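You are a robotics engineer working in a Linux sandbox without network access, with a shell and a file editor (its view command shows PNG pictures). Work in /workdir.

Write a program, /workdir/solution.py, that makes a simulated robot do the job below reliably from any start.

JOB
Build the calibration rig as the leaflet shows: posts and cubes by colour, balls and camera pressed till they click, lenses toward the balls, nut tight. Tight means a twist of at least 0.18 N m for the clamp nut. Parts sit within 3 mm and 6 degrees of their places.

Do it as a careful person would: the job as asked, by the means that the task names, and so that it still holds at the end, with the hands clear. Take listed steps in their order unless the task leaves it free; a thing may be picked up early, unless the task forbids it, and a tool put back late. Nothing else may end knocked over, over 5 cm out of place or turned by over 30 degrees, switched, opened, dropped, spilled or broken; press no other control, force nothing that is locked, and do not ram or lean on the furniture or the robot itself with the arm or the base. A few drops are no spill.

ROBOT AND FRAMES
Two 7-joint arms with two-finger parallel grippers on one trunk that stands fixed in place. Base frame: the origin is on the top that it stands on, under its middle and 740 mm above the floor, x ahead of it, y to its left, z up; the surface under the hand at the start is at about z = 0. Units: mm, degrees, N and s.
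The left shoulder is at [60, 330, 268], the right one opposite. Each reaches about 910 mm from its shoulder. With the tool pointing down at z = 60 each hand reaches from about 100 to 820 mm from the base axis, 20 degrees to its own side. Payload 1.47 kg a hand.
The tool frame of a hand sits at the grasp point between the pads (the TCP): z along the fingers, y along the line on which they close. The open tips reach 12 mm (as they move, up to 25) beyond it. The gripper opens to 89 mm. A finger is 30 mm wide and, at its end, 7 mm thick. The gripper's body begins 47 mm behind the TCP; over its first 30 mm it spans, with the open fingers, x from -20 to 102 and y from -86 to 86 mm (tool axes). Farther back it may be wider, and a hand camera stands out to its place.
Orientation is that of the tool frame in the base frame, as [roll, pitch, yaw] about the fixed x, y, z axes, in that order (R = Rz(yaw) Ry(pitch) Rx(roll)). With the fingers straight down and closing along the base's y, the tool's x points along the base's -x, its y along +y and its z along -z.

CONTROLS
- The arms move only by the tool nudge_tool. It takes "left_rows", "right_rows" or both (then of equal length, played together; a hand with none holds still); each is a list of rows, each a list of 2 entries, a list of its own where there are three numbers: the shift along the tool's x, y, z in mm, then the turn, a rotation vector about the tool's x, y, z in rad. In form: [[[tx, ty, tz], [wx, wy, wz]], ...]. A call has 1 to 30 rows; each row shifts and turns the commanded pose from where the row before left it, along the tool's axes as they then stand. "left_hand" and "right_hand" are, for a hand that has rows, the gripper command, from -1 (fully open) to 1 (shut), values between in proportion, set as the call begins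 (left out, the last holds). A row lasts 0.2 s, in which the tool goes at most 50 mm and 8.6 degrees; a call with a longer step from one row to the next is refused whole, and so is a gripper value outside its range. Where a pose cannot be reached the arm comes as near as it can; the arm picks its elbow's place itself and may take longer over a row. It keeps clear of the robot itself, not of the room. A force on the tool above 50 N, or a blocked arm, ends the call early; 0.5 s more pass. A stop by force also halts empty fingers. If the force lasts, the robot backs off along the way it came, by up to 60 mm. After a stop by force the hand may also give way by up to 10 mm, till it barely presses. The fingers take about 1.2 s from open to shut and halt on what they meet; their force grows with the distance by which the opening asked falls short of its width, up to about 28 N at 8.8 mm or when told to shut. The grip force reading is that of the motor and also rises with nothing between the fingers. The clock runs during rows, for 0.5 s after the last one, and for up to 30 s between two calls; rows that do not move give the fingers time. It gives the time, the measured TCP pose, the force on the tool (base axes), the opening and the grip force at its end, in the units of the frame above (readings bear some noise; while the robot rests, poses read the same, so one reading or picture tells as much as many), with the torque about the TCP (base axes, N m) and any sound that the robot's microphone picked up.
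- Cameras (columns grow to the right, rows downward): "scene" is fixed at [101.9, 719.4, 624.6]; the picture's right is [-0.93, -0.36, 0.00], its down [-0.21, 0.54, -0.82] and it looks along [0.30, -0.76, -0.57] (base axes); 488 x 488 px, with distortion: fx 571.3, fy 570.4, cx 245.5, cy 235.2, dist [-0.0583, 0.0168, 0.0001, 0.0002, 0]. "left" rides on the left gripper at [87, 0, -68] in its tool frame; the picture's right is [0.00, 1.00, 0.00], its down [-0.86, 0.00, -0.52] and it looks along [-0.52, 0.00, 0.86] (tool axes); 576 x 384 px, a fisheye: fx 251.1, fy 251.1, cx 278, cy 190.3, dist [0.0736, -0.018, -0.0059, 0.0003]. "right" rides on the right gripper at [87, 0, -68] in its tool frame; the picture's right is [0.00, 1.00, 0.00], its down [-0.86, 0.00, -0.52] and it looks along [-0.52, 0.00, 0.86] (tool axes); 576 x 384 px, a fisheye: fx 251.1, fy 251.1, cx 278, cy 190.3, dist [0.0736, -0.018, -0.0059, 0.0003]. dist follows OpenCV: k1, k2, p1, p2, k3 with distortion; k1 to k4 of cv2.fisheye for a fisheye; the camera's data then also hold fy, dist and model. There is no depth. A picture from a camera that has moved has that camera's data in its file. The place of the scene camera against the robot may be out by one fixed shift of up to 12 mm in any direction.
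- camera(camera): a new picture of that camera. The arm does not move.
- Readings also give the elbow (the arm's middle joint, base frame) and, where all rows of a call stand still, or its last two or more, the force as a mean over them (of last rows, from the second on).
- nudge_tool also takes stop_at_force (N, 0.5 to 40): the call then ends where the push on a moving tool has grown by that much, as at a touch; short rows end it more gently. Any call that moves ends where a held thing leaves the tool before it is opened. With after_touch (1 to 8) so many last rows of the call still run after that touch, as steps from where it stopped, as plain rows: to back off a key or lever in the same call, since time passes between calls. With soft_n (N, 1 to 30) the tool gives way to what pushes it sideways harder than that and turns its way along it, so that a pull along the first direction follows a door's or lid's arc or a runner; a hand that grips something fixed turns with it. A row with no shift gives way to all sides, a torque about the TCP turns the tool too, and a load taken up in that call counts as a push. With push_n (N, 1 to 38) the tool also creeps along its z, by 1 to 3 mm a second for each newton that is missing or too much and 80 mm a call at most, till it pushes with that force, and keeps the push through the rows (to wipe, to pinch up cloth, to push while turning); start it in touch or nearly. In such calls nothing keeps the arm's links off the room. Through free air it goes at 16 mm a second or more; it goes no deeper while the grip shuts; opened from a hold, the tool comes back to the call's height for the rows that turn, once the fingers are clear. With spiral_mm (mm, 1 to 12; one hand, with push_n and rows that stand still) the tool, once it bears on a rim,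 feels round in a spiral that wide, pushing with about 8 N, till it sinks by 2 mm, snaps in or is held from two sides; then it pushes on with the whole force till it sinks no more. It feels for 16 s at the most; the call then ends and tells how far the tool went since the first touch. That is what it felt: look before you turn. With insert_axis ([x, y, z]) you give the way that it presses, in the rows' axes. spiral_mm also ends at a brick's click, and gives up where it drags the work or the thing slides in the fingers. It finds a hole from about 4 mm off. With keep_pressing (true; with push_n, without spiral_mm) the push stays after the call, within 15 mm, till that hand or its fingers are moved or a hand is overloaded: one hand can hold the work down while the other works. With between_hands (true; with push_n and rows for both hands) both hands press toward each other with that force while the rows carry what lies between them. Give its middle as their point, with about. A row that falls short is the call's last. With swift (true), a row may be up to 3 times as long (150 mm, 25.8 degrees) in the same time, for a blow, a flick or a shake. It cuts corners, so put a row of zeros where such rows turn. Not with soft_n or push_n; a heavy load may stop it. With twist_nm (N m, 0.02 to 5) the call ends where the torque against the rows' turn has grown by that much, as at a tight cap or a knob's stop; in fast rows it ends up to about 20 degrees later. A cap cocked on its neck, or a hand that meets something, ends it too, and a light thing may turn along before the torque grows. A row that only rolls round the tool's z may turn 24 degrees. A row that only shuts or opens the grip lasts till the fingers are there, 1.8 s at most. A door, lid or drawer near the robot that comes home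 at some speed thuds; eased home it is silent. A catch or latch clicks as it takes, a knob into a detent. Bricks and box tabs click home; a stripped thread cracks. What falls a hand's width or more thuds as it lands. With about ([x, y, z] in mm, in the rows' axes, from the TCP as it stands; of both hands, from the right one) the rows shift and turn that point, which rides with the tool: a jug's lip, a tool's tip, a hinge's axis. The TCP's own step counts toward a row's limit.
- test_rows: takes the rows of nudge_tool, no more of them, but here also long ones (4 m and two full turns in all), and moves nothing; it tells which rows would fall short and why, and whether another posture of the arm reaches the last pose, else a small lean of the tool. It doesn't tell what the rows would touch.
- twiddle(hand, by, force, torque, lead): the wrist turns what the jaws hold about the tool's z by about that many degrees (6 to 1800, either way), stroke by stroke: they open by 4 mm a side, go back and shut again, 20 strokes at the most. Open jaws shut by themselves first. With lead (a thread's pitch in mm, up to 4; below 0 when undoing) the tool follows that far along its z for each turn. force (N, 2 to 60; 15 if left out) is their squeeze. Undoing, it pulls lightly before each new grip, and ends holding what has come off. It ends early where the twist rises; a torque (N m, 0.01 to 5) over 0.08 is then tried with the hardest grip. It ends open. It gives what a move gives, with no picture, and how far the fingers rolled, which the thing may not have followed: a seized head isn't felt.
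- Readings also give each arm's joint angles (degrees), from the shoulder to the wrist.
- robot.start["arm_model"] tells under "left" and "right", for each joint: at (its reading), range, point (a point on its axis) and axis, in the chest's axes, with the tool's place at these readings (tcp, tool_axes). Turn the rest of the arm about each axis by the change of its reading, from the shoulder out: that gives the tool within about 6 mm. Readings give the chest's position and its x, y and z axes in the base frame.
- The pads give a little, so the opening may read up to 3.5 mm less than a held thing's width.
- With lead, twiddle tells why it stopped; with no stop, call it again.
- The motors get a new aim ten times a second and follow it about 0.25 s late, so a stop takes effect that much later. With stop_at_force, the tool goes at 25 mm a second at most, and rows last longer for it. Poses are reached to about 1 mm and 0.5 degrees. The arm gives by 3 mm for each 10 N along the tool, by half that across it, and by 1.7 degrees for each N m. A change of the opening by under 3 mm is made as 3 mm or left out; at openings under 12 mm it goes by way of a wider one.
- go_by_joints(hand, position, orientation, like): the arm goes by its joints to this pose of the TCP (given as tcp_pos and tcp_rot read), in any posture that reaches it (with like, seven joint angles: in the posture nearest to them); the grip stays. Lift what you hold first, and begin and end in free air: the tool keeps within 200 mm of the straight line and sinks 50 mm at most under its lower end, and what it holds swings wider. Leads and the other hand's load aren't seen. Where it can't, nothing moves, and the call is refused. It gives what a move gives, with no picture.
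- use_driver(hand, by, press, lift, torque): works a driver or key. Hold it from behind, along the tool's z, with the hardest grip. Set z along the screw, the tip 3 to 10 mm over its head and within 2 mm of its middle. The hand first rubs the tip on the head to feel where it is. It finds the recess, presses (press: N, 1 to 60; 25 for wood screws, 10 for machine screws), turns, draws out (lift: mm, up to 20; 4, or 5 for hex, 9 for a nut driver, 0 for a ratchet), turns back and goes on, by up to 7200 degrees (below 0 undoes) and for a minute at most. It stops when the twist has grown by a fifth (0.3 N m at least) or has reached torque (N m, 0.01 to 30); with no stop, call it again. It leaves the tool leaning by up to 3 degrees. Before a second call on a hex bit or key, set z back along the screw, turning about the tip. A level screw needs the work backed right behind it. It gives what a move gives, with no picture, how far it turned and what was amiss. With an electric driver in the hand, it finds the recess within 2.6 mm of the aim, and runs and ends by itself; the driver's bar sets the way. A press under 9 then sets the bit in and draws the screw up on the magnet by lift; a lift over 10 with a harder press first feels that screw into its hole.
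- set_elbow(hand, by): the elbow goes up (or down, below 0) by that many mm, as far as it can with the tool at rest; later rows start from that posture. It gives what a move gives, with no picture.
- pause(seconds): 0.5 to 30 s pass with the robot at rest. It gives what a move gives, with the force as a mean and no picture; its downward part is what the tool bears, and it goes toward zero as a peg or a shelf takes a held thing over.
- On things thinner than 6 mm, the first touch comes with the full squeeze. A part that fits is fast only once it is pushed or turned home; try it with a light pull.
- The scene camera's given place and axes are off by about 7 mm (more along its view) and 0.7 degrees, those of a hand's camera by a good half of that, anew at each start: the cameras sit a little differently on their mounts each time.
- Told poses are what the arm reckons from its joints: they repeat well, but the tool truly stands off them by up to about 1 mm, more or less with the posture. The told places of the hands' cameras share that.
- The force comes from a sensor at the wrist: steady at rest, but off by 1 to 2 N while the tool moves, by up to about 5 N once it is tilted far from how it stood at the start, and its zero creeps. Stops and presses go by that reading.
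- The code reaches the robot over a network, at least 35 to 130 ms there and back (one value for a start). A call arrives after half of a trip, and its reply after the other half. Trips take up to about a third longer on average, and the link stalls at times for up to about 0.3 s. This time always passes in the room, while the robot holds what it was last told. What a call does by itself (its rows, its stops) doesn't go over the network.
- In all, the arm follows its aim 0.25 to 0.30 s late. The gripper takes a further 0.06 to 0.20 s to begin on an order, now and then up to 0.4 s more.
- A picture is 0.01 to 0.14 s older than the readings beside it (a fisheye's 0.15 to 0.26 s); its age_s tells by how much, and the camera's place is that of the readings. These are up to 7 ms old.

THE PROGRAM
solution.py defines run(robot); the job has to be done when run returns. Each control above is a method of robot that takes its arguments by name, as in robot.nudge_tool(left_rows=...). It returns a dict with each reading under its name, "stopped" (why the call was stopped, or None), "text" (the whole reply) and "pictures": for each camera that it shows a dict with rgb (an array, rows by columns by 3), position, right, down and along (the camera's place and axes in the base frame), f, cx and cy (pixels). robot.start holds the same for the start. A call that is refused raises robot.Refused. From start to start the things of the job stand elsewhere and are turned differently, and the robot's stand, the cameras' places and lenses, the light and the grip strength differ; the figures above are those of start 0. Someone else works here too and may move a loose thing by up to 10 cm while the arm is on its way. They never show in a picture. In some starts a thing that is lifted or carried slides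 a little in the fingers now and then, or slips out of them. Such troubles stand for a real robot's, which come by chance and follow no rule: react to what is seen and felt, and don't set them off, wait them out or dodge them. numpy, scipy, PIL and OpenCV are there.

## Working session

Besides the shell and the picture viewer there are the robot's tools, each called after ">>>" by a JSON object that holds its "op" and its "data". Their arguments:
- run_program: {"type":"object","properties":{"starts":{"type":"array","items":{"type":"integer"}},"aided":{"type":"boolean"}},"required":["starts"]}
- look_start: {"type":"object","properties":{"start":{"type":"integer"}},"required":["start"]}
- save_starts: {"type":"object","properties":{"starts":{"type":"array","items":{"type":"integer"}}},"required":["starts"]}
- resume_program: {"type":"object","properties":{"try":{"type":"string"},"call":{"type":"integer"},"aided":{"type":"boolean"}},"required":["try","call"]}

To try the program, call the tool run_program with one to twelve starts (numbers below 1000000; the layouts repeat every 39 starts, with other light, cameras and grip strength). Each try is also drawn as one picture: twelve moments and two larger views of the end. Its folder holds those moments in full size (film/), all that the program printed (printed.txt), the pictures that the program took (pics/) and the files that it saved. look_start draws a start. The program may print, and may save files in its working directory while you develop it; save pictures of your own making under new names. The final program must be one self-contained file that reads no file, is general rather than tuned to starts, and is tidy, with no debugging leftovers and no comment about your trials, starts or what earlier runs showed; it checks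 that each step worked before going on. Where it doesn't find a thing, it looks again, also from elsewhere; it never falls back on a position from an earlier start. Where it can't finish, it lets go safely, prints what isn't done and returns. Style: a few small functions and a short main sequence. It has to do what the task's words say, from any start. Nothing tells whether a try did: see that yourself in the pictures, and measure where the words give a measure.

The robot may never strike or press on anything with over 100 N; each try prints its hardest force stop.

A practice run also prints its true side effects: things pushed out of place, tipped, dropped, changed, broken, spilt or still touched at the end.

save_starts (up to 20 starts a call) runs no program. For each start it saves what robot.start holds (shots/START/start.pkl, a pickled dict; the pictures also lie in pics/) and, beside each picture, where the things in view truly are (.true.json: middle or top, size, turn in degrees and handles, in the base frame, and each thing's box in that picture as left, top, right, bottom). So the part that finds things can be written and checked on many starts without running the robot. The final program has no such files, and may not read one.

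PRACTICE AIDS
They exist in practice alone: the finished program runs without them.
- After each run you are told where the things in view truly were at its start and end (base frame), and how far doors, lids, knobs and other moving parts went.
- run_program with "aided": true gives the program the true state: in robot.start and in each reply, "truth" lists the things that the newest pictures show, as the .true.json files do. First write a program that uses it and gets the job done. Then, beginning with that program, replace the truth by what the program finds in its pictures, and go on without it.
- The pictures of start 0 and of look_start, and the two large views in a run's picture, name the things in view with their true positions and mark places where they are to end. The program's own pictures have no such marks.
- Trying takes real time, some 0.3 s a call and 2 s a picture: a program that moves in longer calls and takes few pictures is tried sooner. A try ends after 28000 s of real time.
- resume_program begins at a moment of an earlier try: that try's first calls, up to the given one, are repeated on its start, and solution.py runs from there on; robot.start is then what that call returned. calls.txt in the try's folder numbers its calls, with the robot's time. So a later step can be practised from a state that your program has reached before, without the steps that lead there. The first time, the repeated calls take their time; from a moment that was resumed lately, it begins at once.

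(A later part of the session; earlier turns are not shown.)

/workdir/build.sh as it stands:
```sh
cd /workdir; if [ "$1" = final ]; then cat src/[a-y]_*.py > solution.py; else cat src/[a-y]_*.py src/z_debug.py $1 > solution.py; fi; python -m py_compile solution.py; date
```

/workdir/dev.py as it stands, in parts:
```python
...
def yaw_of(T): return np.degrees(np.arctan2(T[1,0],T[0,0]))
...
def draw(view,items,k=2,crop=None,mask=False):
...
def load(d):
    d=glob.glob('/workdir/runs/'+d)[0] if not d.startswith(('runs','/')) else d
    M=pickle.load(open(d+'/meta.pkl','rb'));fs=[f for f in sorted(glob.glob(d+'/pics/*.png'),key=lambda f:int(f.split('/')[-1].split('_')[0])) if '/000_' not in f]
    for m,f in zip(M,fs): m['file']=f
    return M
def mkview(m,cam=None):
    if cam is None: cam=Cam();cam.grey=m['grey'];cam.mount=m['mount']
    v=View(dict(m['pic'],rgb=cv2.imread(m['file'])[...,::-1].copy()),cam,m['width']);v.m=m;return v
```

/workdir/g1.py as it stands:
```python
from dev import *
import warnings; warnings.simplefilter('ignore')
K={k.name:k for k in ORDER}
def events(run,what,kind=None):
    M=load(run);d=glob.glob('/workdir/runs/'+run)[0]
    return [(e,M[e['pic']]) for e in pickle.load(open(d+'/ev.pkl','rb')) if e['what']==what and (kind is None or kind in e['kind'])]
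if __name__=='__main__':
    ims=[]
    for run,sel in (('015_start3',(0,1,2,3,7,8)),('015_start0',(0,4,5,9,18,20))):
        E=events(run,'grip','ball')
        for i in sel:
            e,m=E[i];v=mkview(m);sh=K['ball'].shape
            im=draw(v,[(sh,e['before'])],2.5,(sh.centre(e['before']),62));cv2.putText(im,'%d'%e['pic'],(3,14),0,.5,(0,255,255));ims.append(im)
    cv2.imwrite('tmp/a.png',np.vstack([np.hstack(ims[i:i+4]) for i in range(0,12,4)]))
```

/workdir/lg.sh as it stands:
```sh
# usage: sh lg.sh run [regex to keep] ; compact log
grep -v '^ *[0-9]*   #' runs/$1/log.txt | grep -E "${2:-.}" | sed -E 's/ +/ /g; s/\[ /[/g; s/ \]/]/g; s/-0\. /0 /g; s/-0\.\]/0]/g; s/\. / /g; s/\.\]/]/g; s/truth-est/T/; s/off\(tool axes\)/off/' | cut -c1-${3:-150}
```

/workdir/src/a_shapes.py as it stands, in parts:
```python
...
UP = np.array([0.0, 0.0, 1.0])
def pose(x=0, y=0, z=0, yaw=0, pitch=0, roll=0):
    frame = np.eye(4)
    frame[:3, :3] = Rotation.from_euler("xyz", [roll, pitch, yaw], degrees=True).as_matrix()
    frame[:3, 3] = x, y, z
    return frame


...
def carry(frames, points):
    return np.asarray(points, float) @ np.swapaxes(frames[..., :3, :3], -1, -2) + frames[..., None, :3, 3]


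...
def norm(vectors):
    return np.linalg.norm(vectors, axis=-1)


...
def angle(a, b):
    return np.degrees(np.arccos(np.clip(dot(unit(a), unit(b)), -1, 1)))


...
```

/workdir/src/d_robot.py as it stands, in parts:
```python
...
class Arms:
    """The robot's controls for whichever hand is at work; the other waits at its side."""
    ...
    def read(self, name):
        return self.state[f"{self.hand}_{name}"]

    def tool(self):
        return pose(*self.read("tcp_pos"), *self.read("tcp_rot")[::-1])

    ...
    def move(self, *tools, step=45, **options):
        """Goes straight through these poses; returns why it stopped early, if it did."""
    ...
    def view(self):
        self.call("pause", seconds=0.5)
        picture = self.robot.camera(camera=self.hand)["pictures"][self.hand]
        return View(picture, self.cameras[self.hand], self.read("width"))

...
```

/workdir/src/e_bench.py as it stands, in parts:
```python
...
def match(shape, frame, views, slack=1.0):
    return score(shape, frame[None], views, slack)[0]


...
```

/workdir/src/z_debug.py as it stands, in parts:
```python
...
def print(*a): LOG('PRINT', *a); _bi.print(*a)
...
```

View /workdir/tmp/a.png

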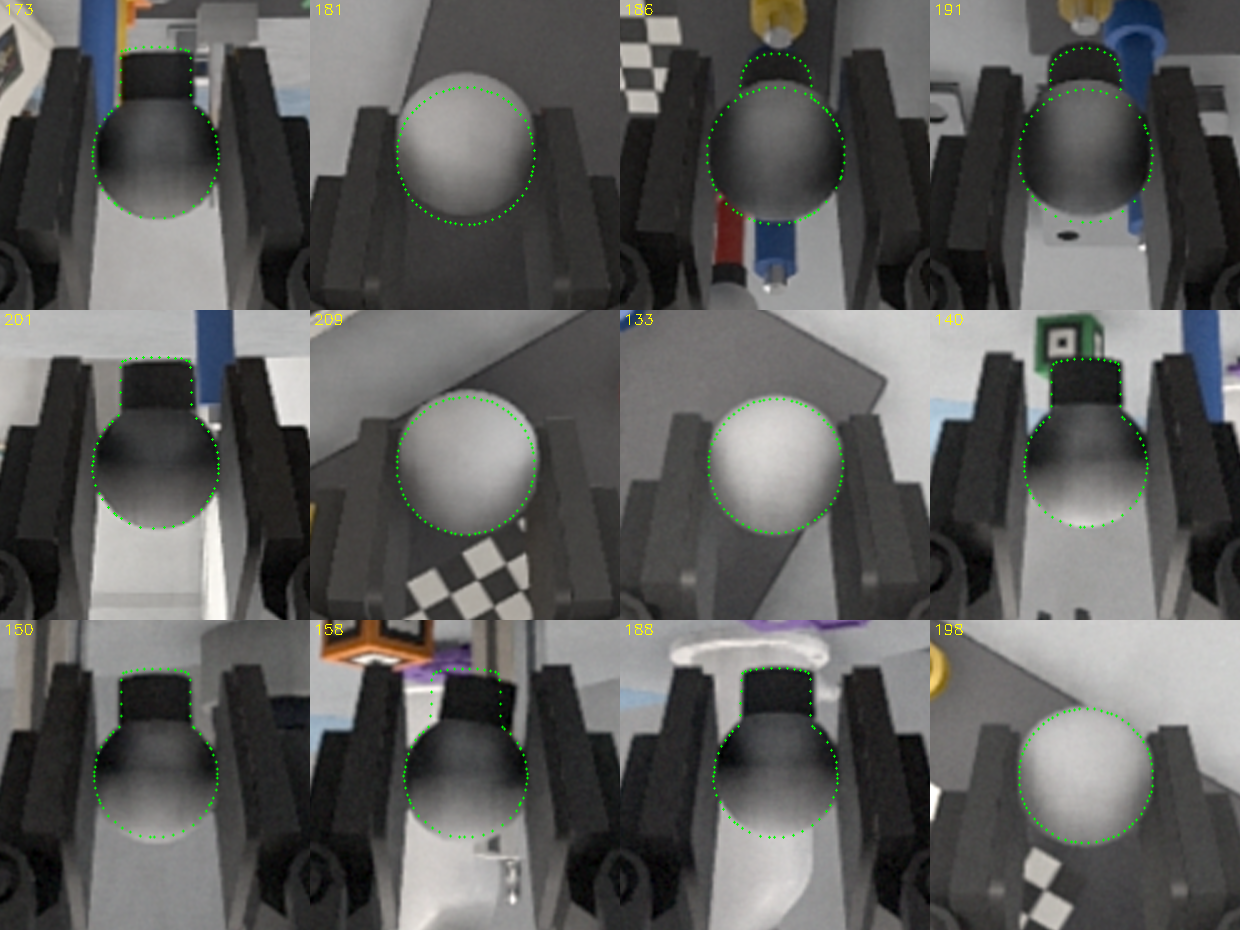

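```bash
cd /workdir && f() { sed -E 's/ +/ /g; s/, /,/g' | cut -c1-${1:-330}; }; echo ---64N; grep -n -B4 -A3 'limit at 64' runs/015_start0/log.txt | head -12 | f; echo ---reach; grep -h -B1 'PRINT.*out of reach' runs/015_start*/log.txt | grep '#' | f 420 | awk '{k=$6 $7; if(!(k in s)){s[k]=1; print}}' | head -14
```

```text
---64N
1024-1706 #939 move<settle<pick r t1913 [307.1,-455.7,30.6] [-180.0,11.9,-63.9] F [0.6,-0.2,-0.3] w 40.0 J [14,-6,-46,159,4,35,30] 
1025-1706 #940 move<settle<pick r t1914 [308.6,-455.5,30.6] [-179.9,12.4,-64.4] F [0.4,-0.2,-0.2] w 40.0 J [15,-6,-47,159,5,35,29] 
1026-1707 #941 set_opening<pick<move_part r t1915 [308.7,-455.6,30.5] [-179.9,12.4,-64.4] F [0.4,-0.2,-0.1] w 24.5 J [15,-6,-47,159,5,35,29] 
1027-1709 #942 move<pick<move_part r t1917 [308.3,-455.8,60.5] [-179.9,12.4,-64.4] F [0.4,0.1,-0.3] w 24.5 J [13,-14,-46,158,-5,42,37] 
1028:1713 #943 move<travel<lay_down<move_part r t1921 [420.0,-277.4,74.2] [-152.9,-31.6,32.3] F [-5.4,-3.5,2.6] w 24.5 J [77,-34,-92,156,15,25,-68] STOP stopped in row 21 (right hand): the force on the tool passed its limit at 64 N (the readin stops so far: 1,the hardest at 64 N
1029:1713 PRINT ball: the arm didn't get there: stopped in row 21 (right hand): the force on the tool passed its limit at 64 N (the readings are from after the stop); the commanded pose is now the measured one
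1030-1721 #944 move<travel<look_at<inspect r t1928 [354.4,-260.8,94.6] [-179.8,0.4,75.4] F [0.5,-0.2,-0.5] w 24.5 J [47,-23,-36,160,-21,41,-46] stops so far: 1,the hardest at 64 N
1031-1722 #945 look_at<inspect r t1928 [354.4,-260.9,94.5] [-179.8,0.4,75.4] F [0.5,-0.2,-0.5] w 24.5 J [47,-23,-36,160,-21,41,-46] stops so far: 1,the hardest at 64 N
1032-1722 #946 PIC 166 look_at<inspect<move_part
---reach
 527 #233 move<travel<pick r t592 [318.2,154.4,157.8] [-179.7,10.4,-37.4] F [0.0,-0.4,-0.1] w 50.4 J [175,-64,-91,103,-57,76,132] right hand out of reach,approached as far as the arm can: row 5 (row 5: joint 1 at its end (1 is at the shoulder); short by 5.0 mm and 1.0 degrees)
 543 #243 move<travel<pick r t616 [318.1,154.5,157.4] [-179.7,10.4,-37.3] F [-0.1,-0.3,-0.1] w 50.4 J [176,-61,-93,103,-54,74,131] right hand out of reach,approached as far as the arm can: row 5 (row 5: joint 1 at its end (1 is at the shoulder); short by 6.0 mm and 1.0 degrees)
 560 #254 move<travel<pick r t642 [319.2,154.9,156.6] [-169.3,0.2,48.8] F [-0.1,-0.3,0.0] w 50.4 J [175,-66,-90,102,-59,77,47] right hand out of reach,approached as far as the arm can: row 1 (row 1: joint 1 at its end (1 is at the shoulder); short by 5.0 mm and 5.0 degrees)
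 576 #264 move<travel<pick r t664 [318.4,154.6,157.3] [-169.8,0.0,49.6] F [0.2,-0.1,0.3] w 50.4 J [175,-65,-90,103,-59,77,46] right hand out of reach,approached as far as the arm can: row 1 (row 1: joint 1 at its end (1 is at the shoulder); short by 5.0 mm and 5.0 degrees)
1811 #991 move<travel<look_at<inspect l t2038 [443.5,-112.6,135.4] [179.9,-0.1,-43.6] F [-0.8,-1.1,0.0] w 50.0 J [175,-68,-93,91,-69,87,42] left hand out of reach,approached as far as the arm can: row 4 (row 4: joint 1 at its end (1 is at the shoulder); short by 36.0 mm and 1.0 degrees) / stops so far: 1,the hardest at 64 N
1813 #992 move<travel<look_at<inspect l t2040 [444.0,-112.2,135.2] [179.9,-0.2,-43.6] F [-0.9,-1.3,0.0] w 50.4 J [175,-71,-91,91,-71,89,42] left hand out of reach,approached as far as the arm can: row 2 (row 2: joint 1 at its end (1 is at the shoulder); short by 27.0 mm and 1.0 degrees) / stops so far: 1,the hardest at 64 N
1815 #993 move<travel<look_at<inspect l t2042 [444.5,-113.0,134.3] [179.9,-0.2,-43.5] F [-1.2,-1.3,0.0] w 50.0 J [175,-71,-91,91,-71,89,42] left hand out of reach,approached as far as the arm can: row 2 (row 2: joint 1 at its end (1 is at the shoulder); short by 27.0 mm and 1.0 degrees) / stops so far: 1,the hardest at 64 N
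1364 #661 move<travel<pick l t1557 [299.1,-10.1,115.2] [-177.1,26.0,-73.2] F [0.3,1.7,-0.3] w 51.2 J [175,-63,-93,108,-56,104,27] left hand out of reach,approached as far as the arm can: row 12 (row 12: joint 1 at its end (1 is at the shoulder); short by 16.0 mm and 8.0 degrees)
1666 #747 move<let_go<lay_down<move_part l t1820 [280.3,16.5,77.3] [-179.9,30.0,-90.2] F [0.2,1.6,-1.1] w 50.0 J [175,-82,-86,114,-70,119,23] 
1702 #770 move<let_go<lay_down<move_part l t1863 [279.9,16.9,79.0] [180.0,30.2,-89.9] F [0.0,1.6,-1.1] w 50.5 J [175,-80,-87,114,-69,117,22] 
3907 #1957 move<travel<park<use l t4059 [274.3,122.9,98.6] [161.0,-25.9,-34.5] F [-0.8,1.0,-2.4] w 40.0 J [32,-33,14,176,74,22,-60] left hand out of reach,approached as far as the arm can: row 1 (row 1: the arm would meet the robot's body; short by 8.0 mm and 2.0 degrees)
 687 #455 move<let_go<lay_down<move_part l t906 [250.5,194.7,74.5] [179.8,40.1,89.8] F [0.0,-0.6,-0.2] w 50.0 J [46,-93,-105,178,-75,65,128] 
1246 #706 move<let_go<lay_down<move_part l t1485 [295.5,166.6,78.3] [179.8,30.1,-90.3] F [-0.4,0.2,-0.8] w 50.0 J [146,-94,-79,138,-74,129,19] 
```

```bash
cd /workdir && f() { sed -E 's/ +/ /g; s/, /,/g' | cut -c1-${1:-330}; }; sed -n '/INSTALL blue post 0/,/no free way/p' runs/015_start0/log.txt | grep -v 'insert\|pick\|let_go' | f 200 | head -50; sh lg.sh 015_start0 'FIND' 250 | head -10
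```

```text
 993 INSTALL blue post 0 call 470
 997 #471 move<travel<look_at<inspect r t1118 [463.7,-366.8,159.6] [179.7,20.3,-60.0] F [0.5,-0.3,0.2] w 50.4 J [-29,3,17,124,15,68,40] 
 998 #473 PIC 88 look_at<inspect<move_part
1001 #474 move<travel<look_at<inspect r t1123 [477.1,-333.9,161.3] [180.0,19.7,14.8] F [-0.3,-0.7,0.1] w 50.4 J [-27,11,30,115,-9,76,-7] 
1002 #476 PIC 89 look_at<inspect<move_part
1002 FIND blue post 26 ['[ 453 -345 43] 0.13']
1002 FIND blue post 4428 ['[ 460 -292 61] 0.28','[ 411 -286 25] 0.31']
1002 PRINT blue post: it lies elsewhere
1006 #477 move<travel<look_at<inspect r t1130 [469.6,-320.4,176.3] [180.0,20.0,-74.8] F [0.6,-0.5,0.1] w 50.4 J [-30,-2,22,128,21,64,55] 
1007 #479 PIC 90 look_at<inspect<move_part
1010 #480 move<travel<look_at<inspect r t1135 [490.7,-292.5,177.1] [180.0,19.8,-0.2] F [0.1,-0.8,-0.1] w 50.4 J [-26,14,32,109,-5,79,9] 
1011 #482 PIC 91 look_at<inspect<move_part
1011 FIND blue post 16 ['[ 460 -289 64] 0.18']
1011 FIND blue post 4382 ['[ 460 -289 65] 0.21','[ 436 -289 46] 0.25']
1011 PRINT blue post: it isn't there
1015 #483 move<travel<look_at<inspect r t1141 [456.2,-318.1,163.0] [179.6,20.3,-75.2] F [0.6,-0.2,0.3] w 50.4 J [-31,-3,23,132,22,62,54] 
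1016 #485 PIC 92 look_at<inspect<move_part
1018 #486 move<travel<look_at<inspect r t1145 [477.6,-290.9,161.9] [179.8,20.0,0.0] F [-0.4,-0.6,0.0] w 50.4 J [-23,12,29,113,-4,76,8] 
1019 #488 PIC 93 look_at<inspect<move_part
1019 FIND blue post 26 ['[ 447 -289 47] 0.50']
1019 SEEN blue post [ 448.4 -290. 2. ] [ 7.8 0. -0. ] 0.63 truth-est [-0.4 0. 1. ] yaw -90.0 tilt 0
1020 PLAN blue post right seated cost 0.0 w 12.0 tilts 0 0 hold [0. 0. 4.9]
1033 #500 move<travel<deliver<move_part r t1165 [358.0,30.5,117.4] [-179.9,-0.4,43.9] F [0.3,-0.3,-0.3] w 11.9 J [-5,14,57,126,-17,46,19] 
1035 #502 PIC 95 deliver<move_part<install
1035 GRIP blue post foot [ 0.3 0. -0.2] rot [ 0.1 0.5 -0. ] 0.51->0.51 truth-est [-0.2 -0.3 0.6] yaw -84.0 tilt 1
1035 BASE moved 0.4 [300.4 -13.1 -0.1] [-16.4 0. 0. ] 0.36
1035 AIM [0. 0. 0.] [0. 0. 0.]
1040 INSERT blue post True off(tool axes) [ 0.3 -0.4 0.9] dz -0.9 F [0.7,0.9,1.3]
1043 #510 PIC 96 move_part<install
1043 SEATED blue post True [0.1 0.1 0. ] 0.6 deg 0.67 truth-est [0. 0.1 0.1] yaw -84.0 tilt 0
1043 INSTALL blue post 1 call 510
1048 #511 move<travel<park<use r t1182 [64.1,-692.0,287.8] [-179.9,0.1,-89.6] F [0.3,-0.1,-0.1] w 27.7 J [-73,-23,-14,129,-6,74,6] 
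1048 #512 move<travel<park<use r t1183 [64.1,-691.9,287.9] [-179.9,0.1,-89.5] F [0.3,-0.2,-0.1] w 27.7 J [-73,-23,-14,129,-6,74,6] 
1051 #513 move<travel<look_at<inspect l t1188 [622.2,605.9,161.5] [180.0,20.0,135.1] F [-0.7,-1.7,0.1] w 50.0 J [99,-58,-106,88,-40,64,128] 
1052 #515 PIC 97 look_at<inspect<move_part
1056 #516 move<travel<look_at<inspect l t1196 [621.9,581.8,161.3] [-173.5,-12.8,-17.9] F [-0.2,-1.2,0.2] w 50.4 J [96,-65,-93,98,-71,70,-4] 
1060 #517 move<travel<look_at<inspect l t1201 [621.7,564.5,161.3] [179.8,20.1,-135.3] F [0.2,-0.4,-0.2] w 50.4 J [97,-65,-91,104,-84,75,-112] 
1061 #519 PIC 98 look_at<inspect<move_part
1061 FIND blue post 12 ['[642 583 2] 0.18']
1061 FIND blue post 3052 ['[731 585 3] 0.19','[687 583 2] 0.20']
1061 PRINT blue post: it isn't there
1067 #520 move<travel<look_at<inspect l t1210 [629.1,583.4,161.3] [175.2,-15.4,22.2] F [-0.1,-0.8,0.2] w 50.4 J [96,-64,-95,98,-69,67,34] 
1071 #521 move<travel<look_at<inspect l t1216 [634.8,599.5,160.3] [179.9,20.3,149.8] F [-0.6,-1.0,-0.4] w 50.4 J [98,-58,-105,92,-46,59,147] 
1072 #523 PIC 99 look_at<inspect<move_part
1072 PRINT blue post: the arm didn't get there: no free way
 66 FIND mast 39916 ['[460 170 63] 0.42', '[434 341 64] 0.20', '[92 -647 66] 0.20', '[167 -647 64] 0.18']
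 67 FIND orange cube 39916 ['[396 254 17] 0.32']
 67 FIND green cube 39916 ['[274 199 15] 0.47']
 68 FIND blue post 39916 ['[449 -341 46] 0.63', '[448 -290 48] 0.62', '[642 584 46] 0.22', '[660 585 45] 0.22', '[616 584 46] 0.17']
 68 FIND yellow post 39916 ['[392 -238 35] 0.60', '[448 -238 35] 0.54']
 69 FIND red post 39916 ['[392 -341 26] 0.54', '[393 -288 25] 0.52']
 75 FIND ball 39916 ['[188 -165 13] 0.51', '[359 -409 12] 0.60', '[361 -233 13] 0.52', '[179 -217 12] 0.44', '[215 -325 13] 0.47', '[327 -288 19] 0.38', '[267 178 12] 0.01', '[468 159 10] -0.01']
 76 FIND bracket 39916 ['[125 207 9] 0.68', '[130 193 9] 0.18', '[143 223 6] 0.16', '[141 198 9] 0.11']
 78 FIND nut 39916 ['[486 119 7] 0.51', '[268 198 7] 0.09', '[294 -677 9] 0.16']
 81 FIND camera 39916 ['[439 338 13] 0.47', '[718 552 15] 0.17']
```

```bash
cd /workdir && cat > g2.py <<'E'
from g1 import *
M=load('015_start0');sh=K['blue post'].shape
T=pose(448,-342,3)
ims=[draw(mkview(M[i]),[(sh,T)],1.1) for i in (88,89)]
print([match(sh,T,[mkview(M[i])]) for i in (88,89)],[t for t in M[88]['truth'] if 'blue' in t['name']])
cv2.imwrite('tmp/a.png',np.hstack(ims))
E
OMP_NUM_THREADS=1 python g2.py; sh lg.sh 015_start0 | sed -n '/INSTALL bracket/,$p' | grep -v 'BASE\|AIM' | head -50
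```

```text
[np.float64(0.013541666666666667), np.float64(-0.17122395833333334)] [{'name': 'blue post', 'centre': [448.0, -290.0, 49.0], 'size': [12.0, 12.0, 92.0], 'yaw': -90.0, 'tilt': 0, 'foot_top_z': [3.0, 95.0]}, {'name': 'blue post', 'centre': [454.0, -345.0, 49.0], 'size': [12.0, 12.0, 92.0], 'yaw': -79.0, 'tilt': 10, 'foot_top_z': [2.0, 96.0]}]
2860 INSTALL bracket 0 call 1686
2875 FIND bracket 10 ['[126 207 10] 0.78']
2875 SEEN bracket [135 226.6 0.4] [-114.2 0 0] 0.79 T [0.6 0.6 -0.4] yaw -114.0 tilt 0
2875 PRINT bracket: no grip reaches it
2891 FIND bracket 10 ['[126 208 7] 0.80']
2891 SEEN bracket [135 227 -0.2] [-114.7 0 0] 0.78 T [0.8 0.1 0.1] yaw -114.0 tilt 0
2891 PRINT bracket: no grip reaches it
2908 FIND bracket 10 ['[125 208 9] 0.79']
2908 SEEN bracket [134.9 226.8 0.2] [-114.5 0 0] 0.78 T [0.8 0.3 -0.3] yaw -114.0 tilt 0
2908 PRINT bracket: no grip reaches it
2925 FIND bracket 10 ['[126 208 8] 0.81']
2925 SEEN bracket [135 226.8 0.3] [-114.3 0 0] 0.81 T [0.7 0.4 -0.3] yaw -114.0 tilt 0
2925 PRINT bracket: no grip reaches it
2942 FIND bracket 10 ['[126 208 8] 0.81']
2942 SEEN bracket [135.3 227.2 -0.8] [-113.6 0 0] 0.81 T [0.2 0.1 0.7] yaw -114.0 tilt 0
2942 PRINT bracket: no grip reaches it
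2959 FIND bracket 10 ['[126 208 8] 0.82']
2959 SEEN bracket [134.9 226.8 0.3] [-114.3 0 0] 0.81 T [0.8 0.3 -0.4] yaw -114.0 tilt 0
2959 PRINT bracket: no grip reaches it
2975 FIND bracket 10 ['[126 207 8] 0.77']
2975 SEEN bracket [134.9 226.7 0.4] [-114.4 0 0] 0.79 T [0.8 0.4 -0.5] yaw -114.0 tilt 0
2976 PRINT bracket: no grip reaches it
2993 FIND bracket 10 ['[125 207 9] 0.78']
2993 SEEN bracket [135.1 226.6 0.5] [-114.3 0 0] 0.80 T [0.5 0.5 -0.6] yaw -114.0 tilt 0
2993 PRINT bracket: no grip reaches it
3010 FIND bracket 10 ['[127 208 8] 0.78']
3010 SEEN bracket [135.3 227.3 -0.5] [-113.2 0 0] 0.78 T [0 0 0.4] yaw -114.0 tilt 0
3010 PRINT bracket: no grip reaches it
3027 FIND bracket 10 ['[126 208 8] 0.79']
3027 SEEN bracket [135 226.8 -0.2] [-114.5 0 0] 0.79 T [0.7 0.4 0.2] yaw -114.0 tilt 0
3027 PRINT bracket: no grip reaches it
3045 FIND bracket 10 ['[126 208 7] 0.79']
3045 SEEN bracket [134.9 227 -0.2] [-114.7 0 0] 0.80 T [0.9 0.1 0.2] yaw -114.0 tilt 0
3045 PRINT bracket: no grip reaches it
3061 FIND bracket 10 ['[125 208 9] 0.76']
3061 SEEN bracket [134.9 226.7 0] [-114.5 0 0] 0.79 T [0.8 0.4 -0.1] yaw -114.0 tilt 0
3061 PRINT bracket: no grip reaches it
3061 INSTALL nut 0 call 1781
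3077 FIND nut 13 ['[486 119 10] 0.66']
3077 SEEN nut [486.1 119.6 0.7] [7.5 0 0] 0.64 
3077 PLAN nut left seated cost 0.5 w 26.8 tilts 0 0 hold [0 0 15.8]
3098 GRIP nut foot [-2.3 0.3 0.1] rot [0 -3.2 0] 0.22->0.41 
3341 INSERT nut False off [-4.7 -0.2 -7.4] dz 7.2 F [-1.2, -1.8, -0.6]
3356 FIND nut 13 []
3357 FIND nut 3880 ['[266 36 14] 0.34', '[297 32 25] 0.23']
3357 PRINT nut: it lies elsewhere
3371 FIND nut 26 ['[273 37 15] 0.22']
3372 FIND nut 4864 ['[296 188 15] 0.34', '[315 190 16] 0.20']
3372 PRINT nut: it lies elsewhere
3385 FIND nut 13 []
```

View /workdir/tmp/a.png

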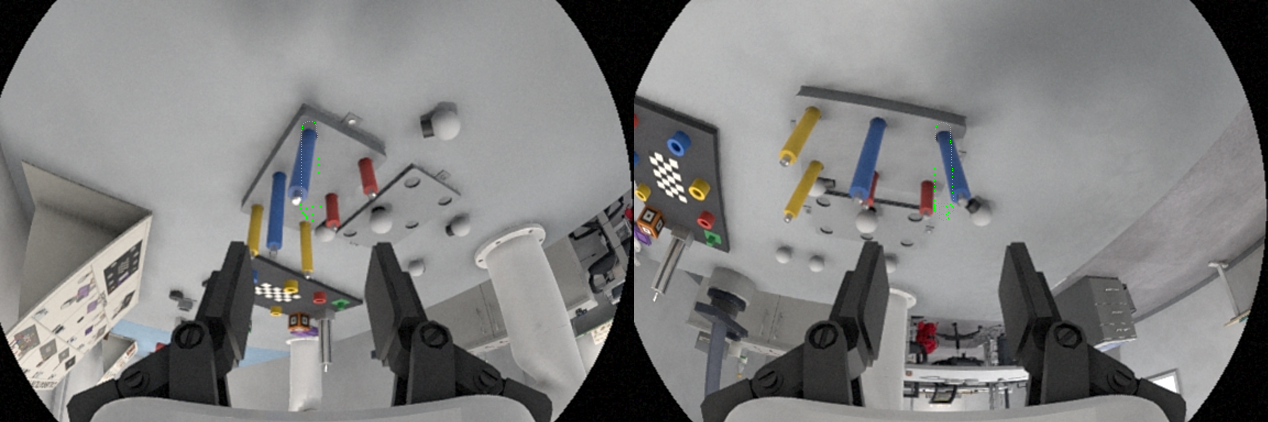

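```bash
cd /workdir && cat > g2.py <<'E'
from g1 import *
for run in ('015_start0','015_start18'):
    M=load(run);last=None
    for i,m in enumerate(M):
        t=sorted((tuple(t['centre']),t['tilt']) for t in m['truth'] or [] if 'blue' in t['name'])
        t=[x for x in t if x not in (last or [])]
        if t: print(run,i,m['call'],m['who'],t); last=(last or [])+t
E
OMP_NUM_THREADS=1 python g2.py | head -30; grep -E '^ *[0-9]+   #' runs/015_start0/log.txt | awk -F'[][]' '{split($2,p,","); if (p[1]>380 && p[2]<-280 && p[3]<200) print}' | head -3 | cut -c1-250
```

```text
015_start0 0 4 look_at<first_survey [((448.0, -342.0, 49.0), 0), ((448.0, -290.0, 49.0), 0)]
015_start0 34 187 pick<move_part<install [((454.0, -342.0, 49.0), 8)]
015_start0 35 197 deliver<move_part<install [((454.0, -345.0, 49.0), 10)]
015_start0 95 502 deliver<move_part<install [((358.0, 30.0, 85.0), 1)]
015_start0 96 510 move_part<install [((360.0, 30.0, 58.0), 0)]
015_start0 166 946 look_at<inspect<move_part [((454.0, -335.0, 49.0), 13)]
015_start18 0 5 look_at<first_survey [((448.0, -242.0, 49.0), 0), ((448.0, -190.0, 49.0), 0)]
015_start18 145 856 deliver<move_part<install [((453.0, -243.0, 49.0), 7)]
015_start18 153 896 deliver<move_part<install [((522.0, 0.0, 86.0), 1)]
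015_start18 154 905 move_part<install [((523.0, -2.0, 58.0), 0)]
015_start18 158 922 deliver<move_part<install [((430.0, -78.0, 84.0), 1)]
015_start18 159 930 move_part<install [((431.0, -78.0, 58.0), 0)]
015_start18 261 1539 deliver<move_part<install [((431.0, -79.0, 58.0), 0)]
015_start18 262 1552 deliver<move_part<install [((432.0, -79.0, 58.0), 0)]
015_start18 270 1634 deliver<move_part<install [((434.0, -78.0, 58.0), 4)]
015_start18 271 1653 look_at<inspect<move_part [((431.0, -76.0, 58.0), 4)]
015_start18 283 1768 deliver<move_part<install [((431.0, -78.0, 84.0), 2)]
015_start18 284 1782 deliver<move_part<install [((431.0, -80.0, 94.0), 4)]
015_start18 285 1786 look_at<locate_base<deliver [((451.0, 74.0, 187.0), 41)]
015_start18 286 1793 look_at<inspect<move_part [((327.0, 268.0, 6.0), 90)]
015_start18 311 1891 look_at<inspect<move_part [((330.0, 272.0, 6.0), 90)]
 997   #471 move<travel<look_at<inspect r t1118 [463.7, -366.8, 159.6] [179.7, 20.3, -60.0] F [0.5, -0.3, 0.2] w 50.4 J [-29, 3, 17, 124, 15, 68, 40]  
1001   #474 move<travel<look_at<inspect r t1123 [477.1, -333.9, 161.3] [180.0, 19.7, 14.8] F [-0.3, -0.7, 0.1] w 50.4 J [-27, 11, 30, 115, -9, 76, -7]  
1006   #477 move<travel<look_at<inspect r t1130 [469.6, -320.4, 176.3] [180.0, 20.0, -74.8] F [0.6, -0.5, 0.1] w 50.4 J [-30, -2, 22, 128, 21, 64, 55]  
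```

```bash
cd /workdir && f() { sed -E 's/ +/ /g; s/, /,/g' | cut -c1-${1:-330}; }; grep -E '#(17[5-9]|18[0-7]) ' runs/015_start0/log.txt | f 200; grep -E '#(85[0-6]) ' runs/015_start18/log.txt | f 200; sh lg.sh 015_start18 'PLAN' | sed -n '20,26p';  sed -n '/#1740 /,/#1786 /p' runs/015_start18/log.txt | grep -v 'settle\|BASE\|FIND' | f 170 | tail -36
```

```text
 445 #175 move<lay_down<move_part<install r t477 [351.4,124.5,33.2] [-179.8,30.5,-44.7] F [0.3,-0.4,0.4] w 33.8 J [175,-51,-123,115,-17,36,100] STOP stopped in row 8 (right hand): the force on the too
 446 #176 set_opening<let_go<lay_down<move_part r t478 [351.3,124.4,33.2] [-179.8,30.5,-44.7] F [0.0,-0.4,-0.1] w 50.4 J [175,-51,-123,115,-17,36,100] 
 447 #177 move<let_go<lay_down<move_part r t480 [351.8,123.5,78.8] [-179.8,30.5,-44.7] F [0.0,-0.6,0.0] w 50.4 J [172,-47,-118,115,-15,40,100] 
 449 #178 move<travel<look_at<inspect r t484 [289.8,122.8,123.6] [-179.9,-20.0,14.5] F [0.6,0.2,0.3] w 50.4 J [175,-39,-98,124,-70,61,100] 
 450 #180 PIC 32 look_at<inspect<move_part
 452 #181 move<travel<look_at<inspect r t488 [387.2,88.7,173.0] [179.8,19.9,-44.9] F [0.0,-0.1,0.1] w 50.4 J [159,-53,-96,108,-37,64,118] 
 453 #183 PIC 33 look_at<inspect<move_part
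 455 #184 set_opening<pick<move_part r t491 [387.2,88.7,173.1] [179.8,19.9,-44.8] F [0.0,-0.2,0.2] w 50.4 J [159,-53,-96,108,-37,64,118] 
 458 #185 move<travel<pick r t497 [348.1,127.7,77.5] [-179.9,-60.0,135.0] F [0.8,-0.9,0.5] w 50.4 J [153,-100,-96,109,-46,56,-71] 
 459 #187 PIC 34 pick<move_part<install
1974 #850 move<settle<pick r t2121 [179.8,105.6,26.9] [179.5,-60.0,-179.5] F [-0.1,-0.2,0.3] w 50.0 J [-7,98,80,102,-40,80,-94] 
1975 #851 move<settle<pick r t2122 [179.9,105.6,27.0] [179.5,-60.0,-179.6] F [-0.2,-0.2,0.2] w 50.0 J [-7,98,80,102,-40,80,-94] 
1976 #852 set_opening<pick<move_part r t2123 [179.9,105.6,26.9] [179.5,-60.0,-179.5] F [-0.1,-0.3,0.4] w 34.0 J [-7,98,80,102,-40,80,-94] 
1978 #853 move<pick<move_part r t2125 [180.0,105.2,57.9] [179.5,-60.0,-179.5] F [0.1,0.0,0.1] w 34.0 J [-8,96,82,103,-38,81,-92] 
1984 #854 move<travel<deliver<move_part r t2130 [387.0,121.6,74.4] [-179.9,30.1,-174.5] F [0.7,0.6,0.7] w 34.0 J [0,51,72,118,-92,68,-68] 
1986 #856 PIC 145 deliver<move_part<install
1372 PLAN green cube right seated cost 8.8 w 34.6 tilts 30 60 hold [0 0 15.4]
1643 PLAN green cube left seated cost 8.3 w 34.6 tilts 30 60 hold [0 0 18.4]
1674 PLAN green cube left seated cost 7.9 w 34.6 tilts 30 60 hold [0 0 18.4]
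1710 PLAN green cube right seated cost 10.0 w 34.6 tilts 50 40 hold [0 0 20.4]
1963 PLAN green cube right seated cost 7.6 w 34.6 tilts 60 30 hold [0 0 18.4]
2032 PLAN blue post right seated cost 0.0 w 12.0 tilts 0 0 hold [0 0 4.9]
2046 PLAN blue post right seated cost 0.1 w 12.0 tilts 6 0 hold [0 0 4.9]
3533 #1750 move<deliver<move_part<install r t3671 [446.5,-88.5,120.0] [-180.0,50.4,-39.4] F [-1.8,3.0,1.6] w 24.5 J [36,31,-27,104,48,92,29] 
3536 #1751 move<travel<deliver<move_part r t3673 [448.0,-93.4,141.2] [179.8,49.9,-39.7] F [0.4,0.1,0.4] w 24.5 J [35,28,-27,103,46,93,31] 
3538 #1753 PIC 282 deliver<move_part<install
3538 GRIP ball foot [-10.9 -0.4 -6.2] rot [ 0. -4.8 -0. ] -0.82->-0.15 truth-est [-1.2 -0.4 -6. ] yaw -136.0 tilt 67
3538 AIM [ 0. -0. -0.] [-0. 0. 0.]
3543 #1757 move<insert<deliver r t3678 [446.7,-92.1,119.8] [179.9,45.4,-39.5] F [0.3,0.1,1.2] w 24.5 J [38,28,-27,107,45,87,31] STOP stopped in row 3 (right hand): the fo
3569 #1758 press<insert<deliver r t3695 [451.8,-91.3,119.4] [179.9,45.6,-40.5] F [-0.2,0.4,9.4] w 24.0 J [35,28,-25,106,44,86,32] the right tool went since the first touc
3570 #1759 move<click_home<insert r t3696 [451.9,-91.3,119.4] [-179.7,45.5,-39.8] F [0.0,0.4,12.6] w 24.0 J [35,28,-25,106,44,86,31] 
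3572 #1760 move<click_home<insert r t3697 [452.4,-90.7,119.0] [-179.6,45.6,-39.7] F [0.1,0.6,16.6] w 24.0 J [35,28,-24,106,45,86,31] 
3574 #1761 move<click_home<insert r t3698 [452.9,-90.9,118.8] [-179.4,45.8,-39.5] F [-0.1,0.8,20.3] w 24.0 J [35,28,-24,106,45,86,31] 
3575 #1762 move<click_home<insert r t3699 [453.9,-90.3,115.9] [-179.4,45.8,-39.5] F [0.0,1.2,21.0] w 23.2 J [35,29,-24,105,45,86,31] 
3577 #1763 move<click_home<insert r t3700 [454.0,-90.7,115.1] [-179.3,45.8,-39.4] F [0.2,0.6,24.7] w 23.2 J [35,29,-24,105,45,86,31] 
3579 #1764 move<click_home<insert r t3701 [450.2,-91.9,104.0] [179.7,45.7,-40.1] F [-0.8,-0.3,8.7] w 12.0 J [35,30,-24,106,45,85,30] 
3579 INSERT ball False off(tool axes) [ 8.1 -2.4 3.9] dz -8.5 F [-0.8,-0.3,8.7]
3581 #1765 move<deliver<move_part<install r t3702 [449.1,-92.3,112.5] [179.6,45.1,-40.3] F [0.2,0.2,0.0] w 11.5 J [35,28,-24,107,44,85,31] heard: thud
3583 #1766 move<travel<deliver<move_part r t3704 [446.9,-91.4,130.5] [-179.9,45.4,-39.5] F [0.1,0.2,0.0] w 11.5 J [35,26,-24,107,43,86,32] 
3585 #1768 PIC 283 deliver<move_part<install
3585 GRIP ball foot [0. 0. 0.] rot [-0. -0. 0.] -0.02->-0.02 
3585 AIM [ 0.2 -0.2 0. ] [-0. 0. 0.]
3588 #1770 move<insert<deliver r t3708 [446.3,-91.7,118.0] [-179.9,45.3,-39.6] F [0.4,-0.2,1.2] w 12.0 J [34,27,-23,107,44,85,32] STOP stopped in row 4 (right hand): the 
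3615 #1771 press<insert<deliver r t3725 [446.0,-90.1,115.3] [-179.6,45.4,-36.6] F [-0.3,-1.4,8.6] w 11.5 J [33,28,-21,106,42,86,30] the right tool went since the first to
3617 #1772 move<click_home<insert r t3726 [447.2,-90.4,115.3] [-179.6,45.8,-37.7] F [-0.7,-1.6,12.5] w 12.0 J [33,28,-21,106,43,86,31] 
3618 #1773 move<click_home<insert r t3727 [448.4,-89.6,114.9] [-179.4,45.9,-37.6] F [-0.2,-2.5,18.5] w 12.0 J [33,28,-21,106,43,86,31] 
3620 #1774 move<click_home<insert r t3728 [449.1,-90.6,113.4] [-179.2,45.8,-37.5] F [0.6,-2.9,20.7] w 12.0 J [32,28,-21,106,43,86,30] 
3621 #1775 move<click_home<insert r t3729 [449.3,-90.3,112.0] [-179.3,45.9,-37.5] F [0.5,-3.3,22.9] w 12.0 J [32,29,-21,105,43,86,30] 
3623 #1776 move<click_home<insert r t3730 [450.5,-91.2,111.1] [-179.2,45.9,-37.4] F [0.5,-4.3,26.7] w 12.0 J [32,29,-21,105,43,86,30] 
3624 #1777 move<click_home<insert r t3731 [449.3,-91.0,107.4] [-179.4,45.9,-37.5] F [0.2,-4.6,23.8] w 12.0 J [32,29,-21,106,43,86,30] 
3624 INSERT ball False off(tool axes) [ 5. -2.5 2.2] dz -5.1 F [0.2,-4.6,23.8]
3626 #1778 move<deliver<move_part<install r t3732 [445.4,-90.0,107.9] [-179.7,45.4,-37.9] F [0.4,-0.1,1.2] w 11.5 J [33,28,-21,107,43,85,30] 
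3633 #1779 move<travel<deliver<move_part r t3739 [419.4,-61.9,162.1] [-179.9,45.5,125.2] F [1.0,0.2,0.7] w 11.5 J [60,12,-4,119,-43,74,-47] 
3633 #1780 move<travel<deliver<move_part r t3740 [419.0,-61.9,129.9] [-179.8,45.5,125.3] F [1.1,0.0,0.7] w 11.5 J [60,16,-4,120,-44,70,-44] 
3635 #1782 PIC 284 deliver<move_part<install
3635 GRIP ball foot [0. 0. 0.] rot [ 0. -0. -0.] -0.12->-0.12 
3637 #1783 move<locate_base<deliver r t3742 [419.4,-62.9,259.9] [-179.7,45.6,125.3] F [1.3,0.2,0.6] w 11.5 J [60,5,-2,113,-41,85,-56] 
3640 #1784 move<travel<look_at<locate_base r t3745 [453.8,63.4,227.4] [-179.9,-0.2,105.0] F [0.8,0.1,0.3] w 11.5 J [48,17,-3,96,1,68,-61] 
3641 #1786 PIC 285 look_at<locate_base<deliver
```

```bash
cd /workdir && cat > g3.py <<'E'
from g1 import *
NM = {'mast': 'camera mast', 'orange cube': 'orange tag cube', 'green cube': 'green tag cube', 'ball': 'marker ball', 'bracket': 'camera bracket', 'nut': 'clamp nut', 'camera': 'stereo camera'}
def tru(m,kind,T):
    sh=K[kind].shape;c=carry(T,[(sh.corners.min(0)+sh.corners.max(0))/2])[0]
    t=[t for t in m['truth'] or [] if t['name']==NM.get(kind,kind) and norm(c-t['centre'])<25]
    return (t[0]['centre']-c,t[0]) if t else (None,None)
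if __name__=='__main__':
  for run in sys.argv[1:]:
    M=load(run)
    for e,m in events(run,'grip'):
        if not M[e['pic']-1]['who'].startswith('pick'): continue
        d,t=tru(m,e['kind'],e['before'])
        if t is None: continue
        R=m['tool'][:3,:3];h=np.cross(R[:,1],UP)
        print(run[4:],e['pic'],e['kind'][-6:],'tooltilt %.0f'%angle(R[:,2],-UP),'err side %.1f jaw %.1f up %.1f'%(d@h,d@R[:,1],d[2]),'tilt',t['tilt'],'dyaw %.0f'%((t['yaw']-yaw_of(e['before'])+45)%90-45) if K[e['kind']].symmetry<24 else '')
E
OMP_NUM_THREADS=1 python g3.py 015_start0 015_start18; grep -h -B3 'slipped' runs/015_start0/log.txt | sed -E 's/ +/ /g; s/, /,/g' | cut -c1-330 | grep -B1 -i 'left the\|thud'
```

```text
start0 19 mast tooltilt 0 err side 0.0 jaw -0.6 up -0.0 tilt 1 dyaw -0
start0 24 e cube tooltilt 50 err side 0.1 jaw -0.4 up 0.8 tilt 90 dyaw 0
start0 28 e cube tooltilt 30 err side 3.7 jaw 0.7 up -1.6 tilt 92 dyaw 10
start0 35 e cube tooltilt 30 err side -0.9 jaw 0.1 up 0.5 tilt 0 dyaw 0
start0 51 n cube tooltilt 60 err side -0.2 jaw -0.3 up 1.2 tilt 90 dyaw -6
start0 75 n cube tooltilt 60 err side 0.0 jaw -0.5 up 0.6 tilt 90 dyaw -1
start0 95 e post tooltilt 0 err side 0.4 jaw 0.1 up 0.7 tilt 1 
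start0 113 w post tooltilt 0 err side -4.9 jaw -0.2 up 2.0 tilt 10 
start0 118 w post tooltilt 0 err side -0.2 jaw 0.6 up 2.0 tilt 1 
start0 123 d post tooltilt 0 err side -0.7 jaw 0.4 up 1.7 tilt 0 
start0 128 d post tooltilt 0 err side 0.3 jaw -0.1 up 1.9 tilt 0 
start0 133 ball tooltilt 40 err side -0.4 jaw -0.4 up -0.2 tilt 5 
start0 140 ball tooltilt 40 err side -0.1 jaw 0.1 up -0.4 tilt 1 
start0 178 ball tooltilt 50 err side -1.7 jaw 0.4 up 0.9 tilt 1 
start0 186 ball tooltilt 40 err side 0.2 jaw 0.6 up -1.1 tilt 1 
start0 193 ball tooltilt 40 err side 0.4 jaw -0.2 up -0.9 tilt 1 
start0 198 ball tooltilt 40 err side 0.2 jaw -1.3 up 0.2 tilt 10 
start0 203 ball tooltilt 0 err side -0.3 jaw 0.2 up -0.0 tilt 0 
start0 210 ball tooltilt 0 err side 3.1 jaw -0.2 up 2.6 tilt 63 
start0 223 ball tooltilt 0 err side -2.2 jaw 0.8 up 3.0 tilt 58 
start0 233 ball tooltilt 40 err side 1.2 jaw 0.4 up 1.1 tilt 2 
start0 243 ball tooltilt 50 err side 0.7 jaw -0.3 up -0.7 tilt 1 
start0 254 ball tooltilt 40 err side -1.2 jaw 0.0 up -1.0 tilt 1 
start0 262 ball tooltilt 40 err side 0.9 jaw -0.3 up -1.3 tilt 0 
start0 273 ball tooltilt 51 err side -2.1 jaw -0.4 up 0.1 tilt 1 
start18 19 mast tooltilt 0 err side -0.0 jaw -0.3 up 0.7 tilt 0 dyaw 0
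start18 24 e cube tooltilt 50 err side -0.7 jaw 0.3 up 0.3 tilt 90 dyaw 10
start18 38 e cube tooltilt 30 err side -0.3 jaw 0.7 up -0.3 tilt 90 dyaw -0
start18 45 e cube tooltilt 60 err side -0.9 jaw -0.5 up 1.1 tilt 0 dyaw -0
start18 61 e cube tooltilt 60 err side -0.1 jaw -0.6 up 0.4 tilt 89 dyaw -45
start18 72 e cube tooltilt 60 err side 0.5 jaw 0.3 up -0.2 tilt 90 dyaw -16
start18 86 e cube tooltilt 60 err side -0.9 jaw -0.6 up -1.4 tilt 90 dyaw -27
start18 106 n cube tooltilt 60 err side 0.5 jaw -0.0 up -0.5 tilt 90 dyaw -0
start18 125 n cube tooltilt 60 err side -0.6 jaw -0.1 up 0.6 tilt 90 dyaw 7
start18 138 n cube tooltilt 40 err side 0.6 jaw -0.7 up -0.4 tilt 90 dyaw 0
start18 145 n cube tooltilt 30 err side 0.7 jaw -0.3 up -0.3 tilt 0 dyaw -0
start18 153 e post tooltilt 0 err side 0.8 jaw 0.0 up 1.6 tilt 1 
start18 158 e post tooltilt 0 err side -0.2 jaw -0.3 up -0.1 tilt 1 
start18 163 w post tooltilt 0 err side 0.7 jaw -0.3 up -0.5 tilt 0 
start18 168 w post tooltilt 0 err side 0.1 jaw 0.4 up 0.1 tilt 0 
start18 173 d post tooltilt 0 err side 0.6 jaw -0.3 up 0.2 tilt 0 
start18 178 d post tooltilt 0 err side -0.1 jaw 0.1 up 0.3 tilt 0 
start18 189 d post tooltilt 0 err side 0.4 jaw 0.3 up 0.6 tilt 0 
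start18 200 d post tooltilt 0 err side 1.1 jaw 0.5 up 0.6 tilt 0 
start18 211 d post tooltilt 0 err side 0.5 jaw 0.2 up 0.1 tilt 0 
start18 218 ball tooltilt 1 err side -0.7 jaw 0.1 up -1.9 tilt 0 
start18 228 ball tooltilt 40 err side -0.7 jaw 0.2 up 0.1 tilt 1 
start18 235 ball tooltilt 50 err side 1.4 jaw -0.2 up -0.1 tilt 1 
start18 240 ball tooltilt 0 err side 0.0 jaw -0.3 up -0.9 tilt 0 
start18 245 ball tooltilt 0 err side 0.2 jaw -0.5 up -0.3 tilt 0 
start18 250 ball tooltilt 40 err side -1.3 jaw 0.6 up -0.2 tilt 2 
start18 260 ball tooltilt 50 err side -1.3 jaw -0.1 up 0.1 tilt 2 
start18 267 ball tooltilt 0 err side -0.3 jaw 0.2 up -0.9 tilt 0 
start18 274 ball tooltilt 40 err side -2.1 jaw 0.0 up -0.4 tilt 2 
start18 281 ball tooltilt 50 err side 2.3 jaw 0.1 up -0.7 tilt 1 
start18 303 ball tooltilt 50 err side -0.1 jaw -0.3 up 0.4 tilt 1 
start18 317 ball tooltilt 40 err side 1.0 jaw 0.3 up 0.3 tilt 1 
1430 #781 move<pick<move_part r t1619 [356.8,-413.3,61.0] [180.0,37.8,-121.5] F [1.7,-0.4,0.4] w 16.9 J [0,-6,-36,159,54,44,40] 
1431 #782 move<travel<deliver<move_part r t1619 [356.9,-413.5,60.8] [180.0,37.8,-121.5] F [1.7,-0.4,0.3] w 0.0 J [0,-6,-36,158,54,44,40] STOP stopped in row 1 (right hand): the held thing left the tool; the commanded pose is now the 
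--
3560 #1950 move<deliver<move_part<install l t3988 [235.4,5.5,161.7] [-179.9,0.9,-16.3] F [-1.2,-1.0,-1.6] w 46.1 J [60,-14,1,143,1,52,44] stops so far: 1,the hardest at 64 N
3564 #1951 move<travel<lay_down<move_part l t3992 [354.9,285.9,50.4] [-179.8,1.6,-0.1] F [-1.2,-1.8,-0.9] w 32.0 J [38,-12,-32,162,-12,30,17] STOP stopped in row 13 (left hand): the held thing left the tool; the commanded pose is now the stops so far: 1,the hardest at 64 N
--
3613 #1979 move<pick<move_part l t4053 [305.2,281.5,59.0] [179.8,10.0,7.8] F [-1.4,-1.5,-1.0] w 46.1 J [39,-19,-33,164,-11,42,25] stops so far: 1,the hardest at 64 N
3616 #1980 move<travel<lay_down<move_part l t4056 [422.9,274.4,57.1] [179.8,8.2,64.7] F [-1.8,-1.4,-0.7] w 20.5 J [39,2,-33,147,16,35,58] STOP stopped in row 12 (left hand): the held thing left the tool; the commanded pose is now the stops so far: 1,the hardest at 64 N
```

```bash
cd /workdir && grep -E 'PIC (173|186|181) ' runs/015_start3/log.txt; cat > x2.py <<'E'
def run(robot):
    arms=Arms(robot);arms.hand='right'
    T=arms.tool();goal=pose(z=-18)@T
    side=np.cross(T[:3,1],UP);jaw=T[:3,1]
    for nm,ax in (('side',side),('jaw',jaw)):
      for d in (0,1,-1,2,-2,3,-3,4,-4,5,-5):
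        g=pose(*(ax*d))@goal
        arms.move(pose(z=9)@g,step=10);t=_tm.time()
        s=arms.move(pose(z=2.5)@g,step=0.6,stop_at_force=1.5)
        e=(arms.tool()-g)[:3,3]
        print(nm,d,'dz %.1f side %.1f jaw %.1f'%(e[2],e@side,e@jaw),'F',arms.read('contact_force'),'M',arms.read('moment'),(s or '')[30:80],arms.clicked,'%.1fs'%(_tm.time()-t))
        if arms.clicked: return
        arms.move(pose(z=9)@g,step=10)
    arms.view()
E
sh build.sh x2.py
```

```text
1525   #939 PIC 173 deliver<move_part<install
1589   #990 PIC 181 deliver<move_part<install
1623   #1020 PIC 186 deliver<move_part<install
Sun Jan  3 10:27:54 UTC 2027
```

>>> {"op": "resume_program", "data": {"try": "015_start3", "call": 938}}

```text
start 3: the program crashed; ended at 1855 s after 0 calls; force stops 0; side effects: rig ball5 is still touched; picture: runs/016_start3/film.png
truly, at the start (base frame, mm): rig base middle [455.0, -55.0, 17.0], turned -89.0 degrees; red post middle [392.0, -342.0, 29.0], turned -90.0 degrees; yellow post middle [392.0, -238.0, 39.0], turned -90.0 degrees; blue post middle [448.0, -290.0, 49.0], turned -90.0 degrees; red post middle [392.0, -290.0, 29.0], turned -90.0 degrees; blue post middle [448.0, -342.0, 49.0], turned -90.0 degrees; yellow post middle [448.0, -238.0, 39.0], turned -90.0 degrees; green tag cube middle [246.0, 176.0, 17.0], turned -88.0 degrees; orange tag cube middle [327.0, 286.0, 17.0], turned 168.0 degrees; camera mast middle [460.0, 170.0, 66.0], turned -90.0 degrees; camera bracket middle [172.0, 30.0, 9.0], turned 125.0 degrees; marker ball middle [150.0, -260.0, 11.0], turned -127.0 degrees; marker ball middle [272.0, -290.0, 19.0], turned -90.0 degrees; marker ball middle [180.0, -321.0, 11.0], turned -14.0 degrees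; marker ball middle [328.0, -238.0, 19.0], turned -90.0 degrees; marker ball middle [353.0, -324.0, 13.0], turned 85.0 degrees
truly, at the end (base frame, mm): rig base middle [455.0, -55.0, 17.0], turned -89.0 degrees; red post middle [496.0, -168.0, 38.0], turned -33.0 degrees; yellow post middle [397.0, -101.0, 48.0], turned -10.0 degrees; blue post middle [416.0, -169.0, 58.0], turned -86.0 degrees; red post middle [396.0, -32.0, 38.0], turned -11.0 degrees; blue post middle [513.0, -100.0, 58.0], turned -88.0 degrees; yellow post middle [512.0, -29.0, 48.0], turned 17.0 degrees; green tag cube middle [280.0, 196.0, 17.0], turned -135.0 degrees; orange tag cube middle [280.0, -61.0, 17.0], turned 90.0 degrees; camera mast middle [453.0, 52.0, 75.0], turned -89.0 degrees; camera bracket middle [172.0, 30.0, 9.0], turned 125.0 degrees; marker ball middle [150.0, -260.0, 11.0], turned -127.0 degrees; marker ball middle [272.0, -290.0, 19.0], turned -90.0 degrees; marker ball middle [180.0, -321.0, 11.0], turned -14.0 degrees; marker ball middle [328.0, -238.0, 19.0], turned -90.0 degrees; marker ball middle [353.0, -324.0, 13.0], turned 85.0 degrees
Traceback (most recent call last):
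  File "solution.py", line 1290, in run
    arms=Arms(robot);arms.hand='right'
  File "solution.py", line 1252, in _init
    def _init(s, r): _G['arms'] = s; _ai(s, _Spy(r))
                                     ~~~^^^^^^^^^^^^
  File "solution.py", line 741, in __init__
    self.cameras = {hand: Camera(robot.start["pictures"][hand]) for hand in SHOULDER}
                                 ~~~~~~~~~~~~~~~~~~~~~~~^^^^^^
KeyError: 'left'
```

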